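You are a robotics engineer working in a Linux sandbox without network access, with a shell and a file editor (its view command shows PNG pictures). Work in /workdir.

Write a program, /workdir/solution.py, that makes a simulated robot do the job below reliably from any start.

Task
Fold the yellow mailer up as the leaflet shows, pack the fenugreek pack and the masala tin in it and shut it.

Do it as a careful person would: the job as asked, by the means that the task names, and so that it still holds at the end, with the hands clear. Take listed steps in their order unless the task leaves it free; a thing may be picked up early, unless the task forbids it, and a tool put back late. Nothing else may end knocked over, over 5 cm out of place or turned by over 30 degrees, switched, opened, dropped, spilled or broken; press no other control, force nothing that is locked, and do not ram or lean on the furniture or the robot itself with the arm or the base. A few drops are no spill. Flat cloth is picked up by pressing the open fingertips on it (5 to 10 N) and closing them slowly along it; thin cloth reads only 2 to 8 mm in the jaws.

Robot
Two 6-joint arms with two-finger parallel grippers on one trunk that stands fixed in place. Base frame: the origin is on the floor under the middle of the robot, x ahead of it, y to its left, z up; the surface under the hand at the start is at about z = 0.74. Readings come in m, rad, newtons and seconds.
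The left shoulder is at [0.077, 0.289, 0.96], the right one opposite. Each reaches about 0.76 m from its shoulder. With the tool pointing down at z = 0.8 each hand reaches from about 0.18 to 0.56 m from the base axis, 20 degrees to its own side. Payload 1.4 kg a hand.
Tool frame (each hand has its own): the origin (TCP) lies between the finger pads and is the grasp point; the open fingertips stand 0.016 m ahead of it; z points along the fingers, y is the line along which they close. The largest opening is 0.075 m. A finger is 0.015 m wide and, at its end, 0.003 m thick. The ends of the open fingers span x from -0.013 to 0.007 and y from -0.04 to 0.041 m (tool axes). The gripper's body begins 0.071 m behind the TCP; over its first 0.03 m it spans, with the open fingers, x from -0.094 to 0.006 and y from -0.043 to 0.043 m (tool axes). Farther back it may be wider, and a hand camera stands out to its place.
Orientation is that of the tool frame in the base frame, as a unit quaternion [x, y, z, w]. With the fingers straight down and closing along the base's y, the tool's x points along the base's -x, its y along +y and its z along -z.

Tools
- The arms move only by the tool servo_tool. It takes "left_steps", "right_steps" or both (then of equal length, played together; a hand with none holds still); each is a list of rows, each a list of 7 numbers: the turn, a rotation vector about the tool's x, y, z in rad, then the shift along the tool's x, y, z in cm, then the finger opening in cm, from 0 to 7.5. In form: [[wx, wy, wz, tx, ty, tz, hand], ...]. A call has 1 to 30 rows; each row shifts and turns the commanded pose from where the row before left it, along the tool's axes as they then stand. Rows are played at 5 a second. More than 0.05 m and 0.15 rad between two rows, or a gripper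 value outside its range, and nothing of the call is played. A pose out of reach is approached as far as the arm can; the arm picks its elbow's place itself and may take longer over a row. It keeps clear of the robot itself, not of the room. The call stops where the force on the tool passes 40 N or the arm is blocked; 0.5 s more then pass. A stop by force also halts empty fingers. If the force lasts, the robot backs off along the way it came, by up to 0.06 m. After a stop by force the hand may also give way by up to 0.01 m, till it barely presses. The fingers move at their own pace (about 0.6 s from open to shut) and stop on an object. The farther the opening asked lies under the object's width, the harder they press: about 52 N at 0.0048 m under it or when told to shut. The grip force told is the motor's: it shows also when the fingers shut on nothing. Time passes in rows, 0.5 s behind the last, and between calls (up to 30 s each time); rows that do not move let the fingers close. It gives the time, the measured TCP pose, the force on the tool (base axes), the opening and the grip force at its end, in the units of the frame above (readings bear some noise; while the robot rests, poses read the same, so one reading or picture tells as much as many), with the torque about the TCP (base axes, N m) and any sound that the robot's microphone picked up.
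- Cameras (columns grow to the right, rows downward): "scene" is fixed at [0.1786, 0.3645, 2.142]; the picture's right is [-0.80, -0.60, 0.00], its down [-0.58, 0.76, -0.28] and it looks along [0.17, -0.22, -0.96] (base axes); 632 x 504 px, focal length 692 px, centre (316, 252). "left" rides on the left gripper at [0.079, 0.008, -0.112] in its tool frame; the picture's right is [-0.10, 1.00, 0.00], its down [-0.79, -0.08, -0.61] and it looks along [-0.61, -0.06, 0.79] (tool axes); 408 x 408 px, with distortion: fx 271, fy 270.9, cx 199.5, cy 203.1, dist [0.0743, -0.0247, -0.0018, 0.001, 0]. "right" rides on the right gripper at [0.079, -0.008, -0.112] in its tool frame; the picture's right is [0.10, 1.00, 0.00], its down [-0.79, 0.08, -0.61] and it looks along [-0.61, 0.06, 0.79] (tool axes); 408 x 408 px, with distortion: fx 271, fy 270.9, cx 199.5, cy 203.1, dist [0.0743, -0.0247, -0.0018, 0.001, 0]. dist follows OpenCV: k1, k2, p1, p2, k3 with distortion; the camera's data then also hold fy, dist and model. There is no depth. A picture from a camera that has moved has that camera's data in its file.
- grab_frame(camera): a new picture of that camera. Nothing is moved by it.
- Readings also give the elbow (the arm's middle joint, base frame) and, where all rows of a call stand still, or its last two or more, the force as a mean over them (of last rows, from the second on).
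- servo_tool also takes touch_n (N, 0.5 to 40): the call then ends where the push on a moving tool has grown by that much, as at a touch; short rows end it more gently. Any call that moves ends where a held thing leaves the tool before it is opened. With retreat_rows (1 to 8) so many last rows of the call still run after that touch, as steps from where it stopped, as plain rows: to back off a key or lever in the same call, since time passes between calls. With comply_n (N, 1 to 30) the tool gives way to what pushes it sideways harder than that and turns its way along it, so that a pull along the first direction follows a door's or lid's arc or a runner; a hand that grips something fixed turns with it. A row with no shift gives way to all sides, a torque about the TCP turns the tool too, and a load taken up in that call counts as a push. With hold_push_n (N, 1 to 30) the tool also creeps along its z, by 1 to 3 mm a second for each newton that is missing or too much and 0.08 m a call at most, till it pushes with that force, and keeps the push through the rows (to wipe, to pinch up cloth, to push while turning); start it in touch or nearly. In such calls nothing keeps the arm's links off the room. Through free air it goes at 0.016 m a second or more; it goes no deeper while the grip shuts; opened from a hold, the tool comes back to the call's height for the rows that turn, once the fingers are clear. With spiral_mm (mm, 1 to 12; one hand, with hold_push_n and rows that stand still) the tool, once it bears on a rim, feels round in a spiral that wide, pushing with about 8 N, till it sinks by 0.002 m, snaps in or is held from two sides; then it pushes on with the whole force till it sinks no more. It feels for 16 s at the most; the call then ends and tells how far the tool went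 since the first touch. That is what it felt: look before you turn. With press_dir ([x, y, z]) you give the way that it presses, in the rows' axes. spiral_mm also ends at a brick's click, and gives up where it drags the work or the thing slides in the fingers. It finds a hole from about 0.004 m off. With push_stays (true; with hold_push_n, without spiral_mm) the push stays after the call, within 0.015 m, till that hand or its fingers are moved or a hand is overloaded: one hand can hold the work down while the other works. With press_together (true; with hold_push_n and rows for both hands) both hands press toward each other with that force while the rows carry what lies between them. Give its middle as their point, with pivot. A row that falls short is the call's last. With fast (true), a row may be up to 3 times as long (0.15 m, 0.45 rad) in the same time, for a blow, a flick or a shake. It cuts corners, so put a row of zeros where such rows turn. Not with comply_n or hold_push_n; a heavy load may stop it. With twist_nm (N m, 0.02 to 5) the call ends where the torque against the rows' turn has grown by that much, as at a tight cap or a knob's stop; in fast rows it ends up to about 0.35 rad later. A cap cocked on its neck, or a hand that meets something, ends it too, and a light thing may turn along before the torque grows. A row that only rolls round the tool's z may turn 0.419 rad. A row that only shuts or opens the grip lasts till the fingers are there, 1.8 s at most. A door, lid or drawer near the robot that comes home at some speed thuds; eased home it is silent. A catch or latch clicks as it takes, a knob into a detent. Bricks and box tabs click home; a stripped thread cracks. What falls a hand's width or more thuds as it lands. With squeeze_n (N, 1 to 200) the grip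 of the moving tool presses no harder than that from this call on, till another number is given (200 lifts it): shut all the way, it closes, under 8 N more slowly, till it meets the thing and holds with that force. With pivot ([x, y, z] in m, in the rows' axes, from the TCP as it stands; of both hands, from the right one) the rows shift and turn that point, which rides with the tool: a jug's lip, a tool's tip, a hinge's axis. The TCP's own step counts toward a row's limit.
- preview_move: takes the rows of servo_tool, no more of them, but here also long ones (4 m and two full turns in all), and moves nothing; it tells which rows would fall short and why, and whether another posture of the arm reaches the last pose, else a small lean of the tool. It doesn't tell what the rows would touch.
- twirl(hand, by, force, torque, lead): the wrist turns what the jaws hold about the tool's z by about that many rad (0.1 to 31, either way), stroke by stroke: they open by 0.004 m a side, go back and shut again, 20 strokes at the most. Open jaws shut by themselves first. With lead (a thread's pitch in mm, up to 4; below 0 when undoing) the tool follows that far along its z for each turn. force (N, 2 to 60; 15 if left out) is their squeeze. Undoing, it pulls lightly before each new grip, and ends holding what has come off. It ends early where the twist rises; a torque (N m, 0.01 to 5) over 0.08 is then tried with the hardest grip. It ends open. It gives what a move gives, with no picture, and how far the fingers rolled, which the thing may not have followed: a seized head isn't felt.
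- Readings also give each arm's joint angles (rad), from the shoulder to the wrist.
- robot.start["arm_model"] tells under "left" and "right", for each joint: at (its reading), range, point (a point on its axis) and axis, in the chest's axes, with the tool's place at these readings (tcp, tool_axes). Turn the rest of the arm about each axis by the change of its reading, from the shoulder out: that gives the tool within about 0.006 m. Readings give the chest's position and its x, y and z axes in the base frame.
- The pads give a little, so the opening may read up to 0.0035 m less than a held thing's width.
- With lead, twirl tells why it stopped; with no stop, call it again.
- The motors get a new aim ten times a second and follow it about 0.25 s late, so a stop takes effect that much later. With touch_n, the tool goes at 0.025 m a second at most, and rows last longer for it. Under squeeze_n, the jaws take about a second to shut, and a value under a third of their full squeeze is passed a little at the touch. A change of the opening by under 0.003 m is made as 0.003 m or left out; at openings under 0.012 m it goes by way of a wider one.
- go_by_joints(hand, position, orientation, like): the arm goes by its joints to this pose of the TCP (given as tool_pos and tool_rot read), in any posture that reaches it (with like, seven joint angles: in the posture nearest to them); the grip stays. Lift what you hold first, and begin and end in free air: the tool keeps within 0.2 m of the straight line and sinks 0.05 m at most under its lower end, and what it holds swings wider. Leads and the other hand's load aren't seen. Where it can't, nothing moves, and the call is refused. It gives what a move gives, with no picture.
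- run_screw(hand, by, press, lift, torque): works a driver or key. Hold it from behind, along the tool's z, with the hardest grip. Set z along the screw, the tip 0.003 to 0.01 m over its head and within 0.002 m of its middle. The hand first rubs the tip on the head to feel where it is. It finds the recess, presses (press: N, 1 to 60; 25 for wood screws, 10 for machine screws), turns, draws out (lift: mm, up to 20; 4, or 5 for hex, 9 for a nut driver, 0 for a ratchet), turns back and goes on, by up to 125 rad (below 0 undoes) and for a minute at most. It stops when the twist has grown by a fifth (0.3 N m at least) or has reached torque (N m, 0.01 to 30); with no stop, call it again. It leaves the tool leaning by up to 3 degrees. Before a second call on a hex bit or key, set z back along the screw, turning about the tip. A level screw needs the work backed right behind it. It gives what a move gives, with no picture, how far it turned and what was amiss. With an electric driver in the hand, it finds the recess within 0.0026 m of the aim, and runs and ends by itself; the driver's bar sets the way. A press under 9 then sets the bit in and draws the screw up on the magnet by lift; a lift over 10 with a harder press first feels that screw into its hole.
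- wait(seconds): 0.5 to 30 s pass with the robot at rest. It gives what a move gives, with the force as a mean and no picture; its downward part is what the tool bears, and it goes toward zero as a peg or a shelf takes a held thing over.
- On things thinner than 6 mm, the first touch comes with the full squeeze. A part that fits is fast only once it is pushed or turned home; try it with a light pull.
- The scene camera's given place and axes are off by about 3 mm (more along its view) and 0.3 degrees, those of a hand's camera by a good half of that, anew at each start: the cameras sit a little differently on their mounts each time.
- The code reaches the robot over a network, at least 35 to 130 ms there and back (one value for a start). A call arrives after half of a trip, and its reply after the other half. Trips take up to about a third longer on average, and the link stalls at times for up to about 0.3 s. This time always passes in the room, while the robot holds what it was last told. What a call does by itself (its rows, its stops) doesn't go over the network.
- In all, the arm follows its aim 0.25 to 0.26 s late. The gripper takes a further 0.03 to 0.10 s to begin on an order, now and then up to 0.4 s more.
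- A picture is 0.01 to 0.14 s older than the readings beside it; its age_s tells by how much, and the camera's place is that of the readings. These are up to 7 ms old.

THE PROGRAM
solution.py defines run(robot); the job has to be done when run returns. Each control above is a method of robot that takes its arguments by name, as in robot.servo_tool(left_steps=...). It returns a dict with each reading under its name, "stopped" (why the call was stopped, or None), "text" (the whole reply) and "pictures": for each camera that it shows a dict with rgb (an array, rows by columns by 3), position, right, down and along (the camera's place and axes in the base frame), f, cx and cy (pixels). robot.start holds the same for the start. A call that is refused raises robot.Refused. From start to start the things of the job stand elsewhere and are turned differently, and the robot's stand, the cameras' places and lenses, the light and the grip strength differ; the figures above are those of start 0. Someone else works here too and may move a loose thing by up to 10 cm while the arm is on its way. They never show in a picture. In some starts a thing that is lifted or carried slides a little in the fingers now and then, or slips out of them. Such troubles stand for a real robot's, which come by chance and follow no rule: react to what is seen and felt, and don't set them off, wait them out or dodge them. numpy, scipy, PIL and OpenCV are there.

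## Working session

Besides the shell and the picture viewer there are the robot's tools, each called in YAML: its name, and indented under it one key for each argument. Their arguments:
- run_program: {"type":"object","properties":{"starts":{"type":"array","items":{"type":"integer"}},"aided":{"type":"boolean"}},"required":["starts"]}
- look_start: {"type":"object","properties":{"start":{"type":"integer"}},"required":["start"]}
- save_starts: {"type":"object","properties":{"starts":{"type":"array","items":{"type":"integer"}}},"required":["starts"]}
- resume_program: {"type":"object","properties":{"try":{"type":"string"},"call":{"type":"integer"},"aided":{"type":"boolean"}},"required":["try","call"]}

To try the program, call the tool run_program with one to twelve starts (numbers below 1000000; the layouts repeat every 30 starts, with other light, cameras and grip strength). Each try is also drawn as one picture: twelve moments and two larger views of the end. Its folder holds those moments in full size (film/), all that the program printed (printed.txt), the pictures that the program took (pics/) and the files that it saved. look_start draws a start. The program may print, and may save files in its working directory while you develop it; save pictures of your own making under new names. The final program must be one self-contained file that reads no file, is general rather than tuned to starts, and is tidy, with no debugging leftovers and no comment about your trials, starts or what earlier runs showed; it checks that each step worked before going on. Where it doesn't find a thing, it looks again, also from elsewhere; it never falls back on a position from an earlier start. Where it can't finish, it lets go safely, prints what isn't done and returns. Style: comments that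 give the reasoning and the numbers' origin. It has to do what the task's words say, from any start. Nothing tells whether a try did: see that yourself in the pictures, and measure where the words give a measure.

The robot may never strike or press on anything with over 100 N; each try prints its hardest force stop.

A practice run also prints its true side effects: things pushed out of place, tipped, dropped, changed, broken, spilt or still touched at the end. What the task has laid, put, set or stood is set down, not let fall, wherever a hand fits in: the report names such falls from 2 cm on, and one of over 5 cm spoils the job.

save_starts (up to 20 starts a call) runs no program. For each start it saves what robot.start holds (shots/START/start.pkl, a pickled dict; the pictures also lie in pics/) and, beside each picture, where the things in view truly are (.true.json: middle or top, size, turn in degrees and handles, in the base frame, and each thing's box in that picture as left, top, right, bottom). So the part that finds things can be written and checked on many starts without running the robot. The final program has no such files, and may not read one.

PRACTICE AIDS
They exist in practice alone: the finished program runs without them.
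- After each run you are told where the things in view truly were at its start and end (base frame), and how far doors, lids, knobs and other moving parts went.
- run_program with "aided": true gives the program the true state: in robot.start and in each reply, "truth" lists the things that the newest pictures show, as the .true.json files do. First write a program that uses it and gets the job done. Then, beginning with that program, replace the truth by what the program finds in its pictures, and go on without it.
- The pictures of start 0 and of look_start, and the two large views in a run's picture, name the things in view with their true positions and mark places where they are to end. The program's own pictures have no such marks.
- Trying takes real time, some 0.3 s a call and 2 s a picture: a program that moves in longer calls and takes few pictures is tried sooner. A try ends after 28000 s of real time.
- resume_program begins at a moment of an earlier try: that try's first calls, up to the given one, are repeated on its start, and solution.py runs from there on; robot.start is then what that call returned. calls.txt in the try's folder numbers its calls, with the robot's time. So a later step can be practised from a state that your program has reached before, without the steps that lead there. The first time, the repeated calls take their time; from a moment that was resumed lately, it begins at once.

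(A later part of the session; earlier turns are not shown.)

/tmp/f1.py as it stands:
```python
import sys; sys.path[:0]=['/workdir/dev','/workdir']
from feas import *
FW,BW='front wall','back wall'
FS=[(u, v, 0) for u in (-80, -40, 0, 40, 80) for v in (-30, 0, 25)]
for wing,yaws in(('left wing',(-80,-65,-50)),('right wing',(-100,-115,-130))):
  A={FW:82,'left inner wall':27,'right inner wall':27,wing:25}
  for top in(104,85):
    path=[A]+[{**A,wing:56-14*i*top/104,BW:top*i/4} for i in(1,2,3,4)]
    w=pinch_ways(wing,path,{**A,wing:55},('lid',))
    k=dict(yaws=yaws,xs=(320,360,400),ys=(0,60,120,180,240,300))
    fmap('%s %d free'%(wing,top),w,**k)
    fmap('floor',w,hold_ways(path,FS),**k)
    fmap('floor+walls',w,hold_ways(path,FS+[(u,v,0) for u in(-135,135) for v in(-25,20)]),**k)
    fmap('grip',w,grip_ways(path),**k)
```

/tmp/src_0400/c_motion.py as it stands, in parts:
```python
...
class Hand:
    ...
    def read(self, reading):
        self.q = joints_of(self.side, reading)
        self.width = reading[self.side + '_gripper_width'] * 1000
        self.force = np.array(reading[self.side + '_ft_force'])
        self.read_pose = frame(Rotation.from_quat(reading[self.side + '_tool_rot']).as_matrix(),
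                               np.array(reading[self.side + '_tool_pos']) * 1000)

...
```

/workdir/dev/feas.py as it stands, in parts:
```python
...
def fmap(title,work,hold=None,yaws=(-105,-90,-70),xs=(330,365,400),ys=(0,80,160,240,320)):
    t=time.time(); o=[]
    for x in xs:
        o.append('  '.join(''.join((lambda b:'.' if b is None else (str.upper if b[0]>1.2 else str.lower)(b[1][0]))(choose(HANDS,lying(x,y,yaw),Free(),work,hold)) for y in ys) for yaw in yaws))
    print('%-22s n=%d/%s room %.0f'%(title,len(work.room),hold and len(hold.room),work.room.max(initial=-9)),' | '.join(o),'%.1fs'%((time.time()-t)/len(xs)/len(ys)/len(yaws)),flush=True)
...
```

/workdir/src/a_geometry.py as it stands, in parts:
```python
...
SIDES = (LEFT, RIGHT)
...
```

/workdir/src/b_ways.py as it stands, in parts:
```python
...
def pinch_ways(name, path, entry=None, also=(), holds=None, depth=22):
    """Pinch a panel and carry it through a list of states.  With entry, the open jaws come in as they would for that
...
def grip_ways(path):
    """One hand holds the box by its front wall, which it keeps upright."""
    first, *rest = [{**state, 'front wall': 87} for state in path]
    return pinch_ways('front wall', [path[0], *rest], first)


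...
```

```bash
cd /workdir; cat dev/f1.py; cat dev/ed.py; cat dev/brief.py; sed -n '120,260p' runs/072_start19/out.txt | cut -c1-150
```

```text
exec(open('/workdir/dev/feas.py').read().split("if __name__")[0]); exec('def why'+open('/workdir/dev/feas.py').read().split('def why')[1])
FW,BW='front wall','back wall'
K=dict(yaws=(-125,-105,-85,-65,-25),xs=(300,350,400,450,500),ys=(40,140,240,340))
T=(BW,'lid','left back ear','right back ear','left wing','right wing')
print(K)
for tilt in (42,58):
    fmap('BW bite %d'%tilt,bite_ways(BW,{},(-113,113),59.5,T,tilt),**K)
    fmap('FW bite %d'%tilt,bite_ways(FW,{},(-60,-35,35,60),63,(FW,),tilt),**K)
WALL_SPOTS = [(u, v, 0) for u in (-158, 158) for v in (-25, 0, 20)]
SIDE=[(s * a, b) for s in (-1, 1) for a in (35,45, 55, 65) for b in (-20,-10, 0, 10, 20, 30)]
for a,b in ((20,90),(20,130),(20,150)):
    path=[{BW:a},{BW:b}]
    for hn,h in (('wall',hold_ways(path,WALL_SPOTS)),):
      for name,spots in (('right wing',[((140,200),(130,200))]),('left wing',[((-140,200),(-130,200))]),('flap',[((u,265),) for u in (-80,80)])):
        try: fmap('%s %d-%d'%(name,a,b),push_ways(name,path,spots,('lid',),[(0,0),(0,-20),(0,-40)],SIDE),h,**K)
        except Trouble: print(name,a,b,'none')
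def sub(f,a,b,n=1):
    s=open(f).read(); assert s.count(a)>=1,(f,a); open(f,'w').write(s.replace(a,b) if n==0 else s.replace(a,b,n))
def between(f,a,b,new):
    s=open(f).read(); i=s.index(a); j=s.index(b,i) if b else len(s); open(f,'w').write(s[:i]+new+s[j:])
A,B,C,D,E,F,XX='src/a_geometry.py','src/b_ways.py','src/c_motion.py','src/d_sight.py','src/e_job.py','dev/d_aid.py','dev/x.py'
import sys,re
o=[]
for l in open(sys.argv[1]):
    l=l.strip()
    if l.startswith('--'): w=l.split()[1:]; o.append(''.join(x[0] for x in w[:-1] if x!='not').upper()+(w[-1] if w[-1]!='0' else ''))
    elif l.startswith('drag'): o.append('>'+','.join(re.findall(r'-?\d+',l.split('] [')[1])))
    elif l.startswith('plan'): o.append('(%s%s)'%(l.split()[2][0],l.split()[1][:-1]))
    elif l.startswith(('tilt','route','File','^','~')): pass
    else: o.append(l[:110]+';')
print(re.sub(r'( \S+ TROUBLE no way to get at it;){3,}',' NOWAY...',' '.join(o)).replace(' (','('))
290 r 64 -70 27 F 1 -4 19 w58 B(-5 4 0) FW=65
291 r 62 -70 34 F -0 -2 3 w65 B(-4 5 0) FW=31
296 == t=506 [ 415.   94. -102.] B(-2 6 1)
-- front wall not up 1
plan 1.51 right room 8 [31 -107 21 h10 l45,-7]
299 r 38 -105 12 F 3 -0 2 w44 FW=27
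300 r 22 -62 44 F -1 -2 8 w3 B(-18 11 -0) FW=77
301 r 24 -15 30 F -1 -4 10 w3 B(-15 10 1) FW=138 RFE=-4 LFE=-4
303 r 33 -64 47 F -1 1 6 w3 B(-6 -4 1) FW=92 RFE=-1 LFE=-1
304 r 63 -56 72 F -3 2 -2 w40 B(-6 -4 1) tilt6 FW=83
309 == t=541 [423.  93. -95.] B(-1 8 7) tilt7
-- back wall not up 0
drag [423.  93. -95.] [ 380.  200. -125.]
314 look l [-0.4 -0.4  0.   0.  -1.2  1.7] 0.28 of 53
315 l -10 -59 41 F 0 -1 0 w44 tilt7 BW=23
316 l -11 -59 40 F 0 -1 2 w2 B(-1 4 2) tilt7 FW=74
317 l -146 -103 42 F 2 1 -2 w2 B(-107 -50 -28) tilt9 FW=73
318 l 2 -57 90 F -1 -0 -1 w40 B(-5 2 2) tilt22 BW=22
322 look l [ 0.8  0.4  0.4 -1.1  3.4 -1.9] 0.22 of 345
323 look r [-1.4 -0.7 -1.4  3.6 -2.8 -2. ] 0.22 of 319
323 == t=584 [ 383.  206. -124.] B(-7 -1 1) tilt22
plan 0.76 right room 18 [-158 0 2 h-52 l-27,-25] [78 261 47 h-73 l50,20]
331 r 74 -108 95 F 0 2 3 w0 BW=90 LBE=-4 L=21
333 r 106 148 207 F -3 3 0 w0 BW=81 RBE=-0 LBE=-1 L=10
339 == t=630 [ 380.  211. -124.] B(-2 -0 0)
-- left front ear not in 0
plan 1.52 left room 12 [80 0 1 h0 l15,-10] [-143 -86 16 h-28 l-27,-25]
346 l -84 -39 33 F -4 2 -1 w0 FW=76 LFE=128
348 l -148 -52 65 F 1 0 -1 w0 LFE=75
351 !! ["right hand out of reach, approached as far as the arm can: row 7 (row 7: the arm can't take that pose from this posture; short by 0.012 m and
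TROUBLE the right arm was stopped: None
358 == t=673 [ 380.  211. -124.] 
-- left back ear not in 0
drag [ 380.  211. -124.] [ 360.  120. -105.]
363 l -19 -71 39 F -1 -1 1 w3 B(-2 5 1) BW=79
364 l 88 -41 42 F -1 2 -0 w3 B(82 35 20) tilt1 FW=74
369 == t=697 [ 363.  123. -104.] B(-4 2 1)
plan 0.36 left room 7 [125 -20 2 h31 l15,5] [-147 86 33 h-0 l-44,-10]
376 l -62 40 45 F -2 2 -2 w0 BW=69 LBE=141
378 l -140 21 82 F 0 -1 -1 w0 LBE=84
384 == t=735 [ 363.  123. -104.] 
-- right front ear not in 0
drag [ 363.  123. -104.] [400. 160. -85.]
397 == t=772 [397. 160. -85.] B(-0 -3 -0)
plan 1.72 right room 16 [-80 -30 2 h-93 l15,-10] [143 -85 17 h36 l44,-10]
404 r 74 -34 39 F 3 -1 2 w0 FW=68 RFE=129
406 r 145 -31 70 F -2 3 -2 w0 RFE=77
412 == t=813 [397. 159. -85.] 
-- right back ear not in 0
plan -0.48 right room 5 [-80 -30 2 h-62 l15,-10] [147 102 24 h-108 l40,-25]
419 r 65 58 55 F 4 -3 2 w0 BW=61 RBE=142
421 r 137 24 90 F -2 3 1 w0 RBE=84
427 == t=861 [397. 158. -85.] 
-- right wall not locked 0
plan 1.12 right room 9 [-74 -83 72 h177 l-45,-2] [226 -28 4 h-109 l42,-25]
431 l -38 -88 44 F -2 1 1 w45 
432 l -42 -69 46 F 1 -3 8 w2 B(0 -8 -0) FW=88 BW=64
435 r 73 155 193 F 2 -6 1 w0 
436 r 78 11 201 F 1 4 -1 w0 tilt4 FW=91 BW=92 L=15
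438 r 119 123 207 F -2 6 -0 w0 FW=88 BW=82 L=10
441 l -41 -65 85 F -0 -0 -1 w2 B(-3 -6 1) tilt18 FW=68 BW=76
442 r 243 -20 9 F 2 -2 3 w0 B(-2 -7 -0) tilt18
444 settle [[5,-7,-5],[1,-3,-1],[0,0,0]]
445 r 222 -17 9 F 1 -2 2 w0 B(-2 -7 -0) tilt18
446 l -41 -70 46 F 2 -0 10 w2 B(-1 -8 1) FW=88 ROW=6 RIW=3 RWT=3
447 r 222 -16 23 F 2 -1 -2 w0 B(-1 -9 1) ROW=9 RIW=4 RWT=5
448 r 213 -15 48 F 2 -2 -3 w0 B(-1 -8 1) ROW=16 RIW=8 RWT=9
449 r 194 -11 75 F 2 -2 -2 w0 B(-2 -8 1) ROW=26 RIW=13 RWT=14
450 r 169 -9 97 F 1 -1 -3 w0 B(-2 -8 1) RFE=84 ROW=47 RIW=8 RWT=9
451 r 142 -8 111 F 1 -1 -2 w0 B(-2 -8 1) RFE=86 ROW=64
452 r 111 -6 122 F 3 -4 1 w0 B(-2 -8 1) RFE=88 ROW=79 RWT=8 RBE=86
453 r 99 -5 111 F 3 -4 0 w32 B(-2 -8 1) RFE=90 ROW=90 RBE=91
454 r 88 -2 101 F 4 -4 1 w57 B(-2 -8 1) RIW=14 RWT=23
455 r 77 -2 87 F 4 -3 2 w69 B(-2 -8 1) RWT=42 RBE=94
456 r 69 -2 73 F 3 -4 3 w69 B(-2 -8 1) RWT=60 RBE=98
457 r 71 -1 62 F 3 -2 3 w63 B(-2 -8 1) RIW=33
458 r 75 0 54 F 5 -4 4 w52 B(-2 -8 1) RIW=58 RWT=50 RBE=96
459 r 82 2 48 F 2 -2 3 w40 B(-2 -8 1) ROW=88 RIW=86 RWT=42 RBE=89
460 !! ['stopped in row 2 (right hand): the held thing left the tool; the commanded pose is now the measured one']
460 r 85 3 48 F 1 -1 1 w31 B(-2 -8 1) RIW=103 RWT=34
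TROUBLE the right arm was stopped: stopped in row 2 (right hand): the held thing left the tool; the commanded pose is now the measured one
461 r 85 3 49 F -0 1 2 w56 B(-2 -8 1) RIW=87 RWT=38
462 r 85 3 49 F -0 0 1 w56 B(-2 -8 1)
463 r 83 -15 89 F -2 3 0 w56 B(-1 -8 -0) RFE=86 ROW=54 RIW=56 RWT=30 RBE=85
464 l -40 -69 47 F 0 1 -0 w28 B(-1 -8 -0) FW=83 RFE=82 ROW=52
465 l -40 -69 47 F 0 0 0 w28 B(-1 -8 -0)
466 l -72 -62 80 F 1 0 -1 w28 B(-1 -8 -0)
471 == t=935 [380. 157. -85.] B(-1 -9 -0) ROW=50 RIW=54
-- left wall not locked 0
drag [380. 157. -85.] [380. 160. -95.]
475 r 77 -69 41 F -1 -0 2 w44 
476 r 77 -67 40 F 2 -3 3 w3 
477 r 60 -79 42 F 6 -3 0 w3 B(-3 1 -10) tilt1 RFE=80
478 r 76 -67 42 F 2 -0 0 w40 
479 r 76 -67 42 F 3 -1 0 w40 
480 r 77 -70 78 F 0 -0 -2 w40 
484 == t=956 [381. 160. -95.] 
plan 0.40 left room 3 [43 -69 75 h3 l45,-2] [-226 -28 3 h-63 l-37,-35]
487 r 19 -69 44 F 4 -1 1 w44 
488 r 22 -65 41 F 2 -2 12 w3 B(0 -2 0) FW=87 RFE=84 ROW=47
491 l -76 106 195 F -0 -0 1 w0 
492 l -80 79 199 F -2 3 0 w0 BW=82
493 l -80 33 202 F -2 4 1 w0 tilt4 FW=90 RFE=87 BW=89 RLW=-4 L=12
494 l -80 13 200 F -1 4 2 w0 tilt6 FW=92 RLW=-11 L=18 TF=2
496 l -79 30 200 F -0 -1 0 w0 tilt4 FW=90 RLW=-3 L=14
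497 l -77 75 198 F 1 -3 -1 w0 FW=86 RFE=83 BW=83 L=10
498 l -117 89 224 F 2 -4 -1 w0 
501 r 13 -63 77 F 1 0 -2 w3 B(-5 -0 0) tilt14 FW=72 RFE=77 BW=78
502 l -248 -33 2 F -0 0 1 w0 B(-5 -0 0) tilt14
504 l -223 -31 1 F -3 1 -3 w0 B(-5 -1 0) tilt15
505 r 20 -68 42 F 0 1 13 w3 B(0 -2 0) FW=87 RFE=84 LOW=6 BW=76 LWT=3 LIW=3
506 l -221 -23 19 F -4 -0 -2 w0 B(0 -2 0) LOW=10 LWT=6 LIW=6
507 l -212 -8 50 F -5 1 -2 w0 B(1 -2 0) LOW=20 LWT=10 LIW=9
508 l -194 -3 72 F -4 2 -3 w0 LOW=28 LWT=15 LIW=13
509 l -169 -3 95 F -3 2 -0 w0 LFE=84 LOW=50 LWT=9 LIW=8
510 l -140 -3 109 F -4 2 -2 w0 LFE=86 LOW=66
511 l -110 -3 114 F -3 2 -1 w0 LFE=88 LOW=82 LWT=8 LBE=87
512 l -99 -1 104 F -4 2 -0 w32 LOW=90 LWT=11 LBE=91
513 l -88 -0 92 F -1 0 4 w56 LWT=27 LIW=14
514 l -79 1 77 F -1 3 1 w70 LWT=46 LBE=94
515 l -74 1 60 F -0 0 4 w70 LWT=64 LBE=99 LIW=17
516 l -77 1 44 F 1 -1 4 w64 LWT=56 LIW=48
517 l -80 4 36 F 0 -0 4 w52 LWT=49 LBE=94 LIW=73
518 l -86 6 31 F -1 -2 8 w40 LWT=42 LBE=92 LIW=94
519 l -92 6 29 F 1 -4 11 w32 BW=78 LWT=39 LBE=89 LIW=106
520 l -94 6 28 F 1 -6 14 w27 LIW=112
521 l -95 6 28 F 1 -5 11 w24 LIW=114
522 l -96 6 28 F 2 -3 6 w22 LWT=43
523 l -100 7 28 F 1 -1 4 w15 BW=80 LWT=51 LIW=117
524 l -101 -32 83 F -1 4 1 w35 LFE=85 LOW=53 LWT=31 LBE=84 LIW=69
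525 r 44 -62 80 F -3 2 -1 w40 B(1 -2 0) FW=83 RFE=79 ROW=43 LFE=81 LOW=50 LIW=67
530 == t=1028 [377. 159. -95.] B(1 -2 0) RLW=-1
-- right wall not locked 1
plan 0.84 right room 11 [-43 -69 75 h177 l-45,-2] [135 -12 89 h-109 l42,-25]
533 l -18 -75 42 F -1 1 2 w43 
534 l -18 -71 41 F -1 -2 14 w3 B(-1 -5 0) FW=87 RFE=82 LFE=84 LOW=48 BW=79
537 r 139 86 138 F 1 0 2 w0 
538 r 131 42 139 F -1 7 2 w0 tilt4 FW=90 RFE=86 LFE=87 BW=86 RLW=6 L=12
540 r 164 83 169 F 0 -0 -2 w0 FW=87 RFE=82 LFE=84 BW=82 RLW=1 L=10
543 r 136 -13 84 F 3 -2 1 w0 
544 r 131 -14 86 F 3 -2 1 w0 
```

```bash
cd /workdir; cat dev/feas.py | head -60; cat > dev/f1.py <<'EOF'
exec(open('/workdir/dev/feas.py').read().split("if __name__")[0]); exec('def why'+open('/workdir/dev/feas.py').read().split('def why')[1])
FW,BW='front wall','back wall'
K=dict(yaws=(-125,-105,-85,-65),xs=(300,350,400,450,500),ys=(40,140,240,340))
print(K)
for a,b in ((48,146),(30,146)):
  for side in SIDES:
    path=[{BW:a,FW:83},{BW:b,FW:83}]
    try:
        w=pinch_ways(side+' wing',path,None,('lid',BW,side+' back ear'),depth=26); print(len(w.poses))
        fmap('%s wing carry %d-%d'%(side,a,b),w,**K)
    except Trouble: print(side,a,b,'none')
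EOF
time python3 dev/f1.py
```

```text
import sys,time
exec(open('/workdir/src/a_geometry.py').read()+open('/workdir/src/b_ways.py').read()+open('/workdir/src/c_motion.py').read())
import pickle; HANDS={h:Hand(h,pickle.load(open('/workdir/shots/0/start.pkl','rb'))) for h in SIDES}
np.set_printoptions(precision=1,suppress=True,linewidth=170)
class Free:
    edge=0
    def above(s,p): return p[...,2]*0+99
def fmap(title,work,hold=None,yaws=(-105,-90,-70),xs=(330,365,400),ys=(0,80,160,240,320)):
    t=time.time(); o=[]
    for x in xs:
        o.append('  '.join(''.join((lambda b:'.' if b is None else (str.upper if b[0]>1.2 else str.lower)(b[1][0]))(choose(HANDS,lying(x,y,yaw),Free(),work,hold)) for y in ys) for yaw in yaws))
    print('%-22s n=%d/%s room %.0f'%(title,len(work.room),hold and len(hold.room),work.room.max(initial=-9)),' | '.join(o),'%.1fs'%((time.time()-t)/len(xs)/len(ys)/len(yaws)),flush=True)
FLOOR=[(u,v,0) for u in(-80,-40,0,40,80) for v in(-30,25)]
WALLS=[(u,v,.5) for u in(-135,135) for v in(-25,20)]
if __name__=='__main__':
    print('blocks: x 330|365|400; groups: yaw -105 -90 -70; chars: y 0..320')
    A={}; FW='front wall'; BW='back wall'
    fmap('FW bite',bite_ways(FW,A,(-60,-35,35,60),63,(FW,)))
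    fmap('FW twist',pinch_ways(FW,[{FW:39},{FW:135}],{FW:70}))
    A={FW:79}; T=(BW,'left back ear','right back ear')
    for a in(0,14,25): fmap('BW bite %d'%a,bite_ways(BW,{**A,BW:a},(-111,111),59.5,T))
    fmap('rod 1',rod_ways({**A,BW:20},100),hold_ways([{**A,BW:a} for a in(20,70,100)],FLOOR))
    fmap('rod 2',rod_ways({**A,BW:40},140),hold_ways([{**A,BW:a} for a in(40,90,115,140)],FLOOR+WALLS))
    A[BW]=79
    for n in('left front ear','right front ear','left back ear','right back ear'):
        t=time.time(); P=[dict(A),{**A,n:135}]; w=pinch_ways(n,P); h=hold_ways([between(P,p) for p in(0,.5,1)],FLOOR); print('%.1f'%(time.time()-t),end=' '); fmap(n,w,h); A[n]=78
def why(options,stages,top=6):
    rows=[]
    for poses,c,d in options:
        r=[];o=[]
        for P,(ang,op,tch) in zip(poses,stages):
            pts=cloud(ang); k=pts[:,2]>2; loc=moved(inverse(P),pts[k]); pn=DOT_PANEL[k]; fr=~np.isin(pn,[INDEX[n] for n in tch])
            b=body_gap(loc)-4.5; f=np.where(fr,finger_gap(loc,op)-1.5,99); t=moved(P,CORNERS)[:,2].min()-6
            m=min(b.min(),f.min(),t); r.append(m); sh=lambda n:''.join(w[0] for w in n.split())
            o.append('%.0f'%m+('' if m>8 else 'T' if m==t else 'b:'+sh(NAMES[pn[b.argmin()]]) if m==b.min() else 'f:'+sh(NAMES[pn[f.argmin()]])))
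        rows.append((min(r),o,d))
    for m,o,d in sorted(rows,key=lambda r:-r[0])[:top]:
        print('  ',*o,*( (moved(d,TIP)[:2].round(),'dir %.0f'%np.degrees(np.arctan2(d[1,2],d[0,2])),'cam %.0f'%np.degrees(np.arctan2(d[1,0],d[0,0]))) if isinstance(d,np.ndarray) else (d,)))
def spy():
    f=Ways.__init__
    def init(self,*a): self.raw=a[:2]; f(self,*a)
    Ways.__init__=init
spy()
{'yaws': (-125, -105, -85, -65), 'xs': (300, 350, 400, 450, 500), 'ys': (40, 140, 240, 340)}
27
left wing carry 48-146 n=27/None room 18 ....  ....  ....  .... | ....  ....  ....  .... | ....  ....  ....  .... | ....  ....  ....  .... | ....  ....  ....  .... 0.0s
27
right wing carry 48-146 n=27/None room 18 ....  ....  ....  .... | ....  ....  ....  .... | ....  ....  ....  .... | RRR.  ..Rr  ....  .... | RRRR  ..r.  ....  .... 0.0s
24
left wing carry 30-146 n=24/None room 18 ....  ....  ....  .... | ....  ....  ....  .... | ....  ....  ....  .... | ....  ....  ....  .... | ....  ....  ....  .... 0.0s
24
right wing carry 30-146 n=24/None room 18 ....  ....  ....  .... | ....  ....  ....  .... | ....  ....  ....  .... | ....  ..r.  ....  .... | .RRR  ....  ....  .... 0.0s
real	0m2.077s
user	0m1.902s
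sys	0m0.122s
```

```bash
cd /workdir; cat > dev/f1.py <<'EOF'
exec(open('/workdir/dev/feas.py').read().split("if __name__")[0]); exec('def why'+open('/workdir/dev/feas.py').read().split('def why')[1])
FW,BW='front wall','back wall'
K=dict(yaws=(-125,-105,-85,-65),xs=(300,350,400,450,500),ys=(-40,40,140,240,340))
print(K)
S={FW:87,BW:88,**{s+p:90 for s in SIDES for p in(' front ear',' back ear',' outer wall',' wall top',' inner wall')}}
def go(t,name,path,hold=True,**k):
    try:
        w=pinch_ways(name,path,**k); fmap(t,w,**K)
        if hold: fmap('   +grip',w,grip_ways(path),**K)
    except Trouble: print(t,'none')
for b in (110,125,140,150):
    go('flap %d'%b,'flap',[S,{**S,'flap':b}])
for side in SIDES:
  for b in (125,140,150):
    go('%s wing %d'%(side,b),side+' wing',[S,{**S,side+' wing':b}])
EOF
time python3 dev/f1.py
```

```text
{'yaws': (-125, -105, -85, -65), 'xs': (300, 350, 400, 450, 500), 'ys': (-40, 40, 140, 240, 340)}
flap 110               n=158/None room 20 .....  ....R  ...rR  ...Rr | .....  ....R  ...RR  ...R. | ...RR  ...RR  ..RRR  ..... | ...RR  ..rRR  ..RR.  ..... | ..rRR  .rRRR  L.R..  ..... 0.0s
   +grip               n=158/100 room 20 .....  ....r  .....  ..... | .....  ....R  ...RR  ...r. | ...RR  ...RR  ..rRR  ..... | ...RR  ..rRR  ..RR.  ..... | ..rRR  .rRRR  L.R..  ..... 0.0s
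flap 125               n=4/None room 2 .....  .....  .....  ..... | .....  .....  .....  ..... | .....  .....  .....  ..... | .....  .....  .....  ..... | .....  .....  .....  ..... 0.0s
   +grip               n=4/100 room 2 .....  .....  .....  ..... | .....  .....  .....  ..... | .....  .....  .....  ..... | .....  .....  .....  ..... | .....  .....  .....  ..... 0.0s
flap 140 none
flap 150 none
left wing 125          n=22/None room 17 .....  Ll...  lLl..  ..... | .....  L....  LLl..  .lLl. | .....  .....  LLl..  .lLl. | .....  .....  LL...  .lLL. | .....  .....  LL...  .lLL. 0.0s
   +grip               n=22/100 room 17 .....  .....  .....  ..... | .....  .....  .....  ..... | .....  .....  .....  ..... | .....  .....  .....  ..... | .....  .....  .....  ..... 0.0s
left wing 140          n=14/None room 12 .....  l....  .....  ..... | .....  l....  .....  ..... | .....  .....  .l...  ..... | .....  .....  .l...  ...l. | .....  .....  .....  ...l. 0.0s
   +grip               n=14/100 room 12 .....  .....  .....  ..... | .....  .....  .....  ..... | .....  .....  .....  ..... | .....  .....  .....  ..... | .....  .....  .....  ..... 0.0s
left wing 150          n=6/None room 7 .....  .....  .....  ..... | .....  .....  .....  ..... | .....  .....  .....  ..... | .....  .....  .....  ..... | .....  .....  .....  ..... 0.0s
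   +grip               n=6/100 room 7 .....  .....  .....  ..... | .....  .....  .....  ..... | .....  .....  .....  ..... | .....  .....  .....  ..... | .....  .....  .....  ..... 0.0s
right wing 125         n=22/None room 17 .....  r....  RRr..  .rRR. | ....l  Rr...  RRR..  ..... | ....L  Rr...  RRR..  ..... | ....L  Rr...  .R...  ..... | ....L  R....  .....  ..... 0.0s
   +grip               n=22/100 room 17 .....  .....  .....  ..... | .....  .....  .....  ..... | .....  .....  .....  ..... | .....  .....  .....  ..... | .....  .....  .....  ..... 0.0s
right wing 140         n=14/None room 12 .....  .....  .....  ..r.. | .....  .....  r....  ..... | ....l  .....  .....  ..... | ....l  .....  .....  ..... | ....l  .....  .....  ..... 0.0s
   +grip               n=14/100 room 12 .....  .....  .....  ..... | .....  .....  .....  ..... | .....  .....  .....  ..... | .....  .....  .....  ..... | .....  .....  .....  ..... 0.0s
right wing 150         n=6/None room 7 .....  .....  .....  ..... | .....  .....  .....  ..... | .....  .....  .....  ..... | .....  .....  .....  ..... | .....  .....  .....  ..... 0.0s
   +grip               n=6/100 room 7 .....  .....  .....  ..... | .....  .....  .....  ..... | .....  .....  .....  ..... | .....  .....  .....  ..... | .....  .....  .....  ..... 0.0s
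real	0m10.237s
user	0m10.197s
sys	0m0.204s
```

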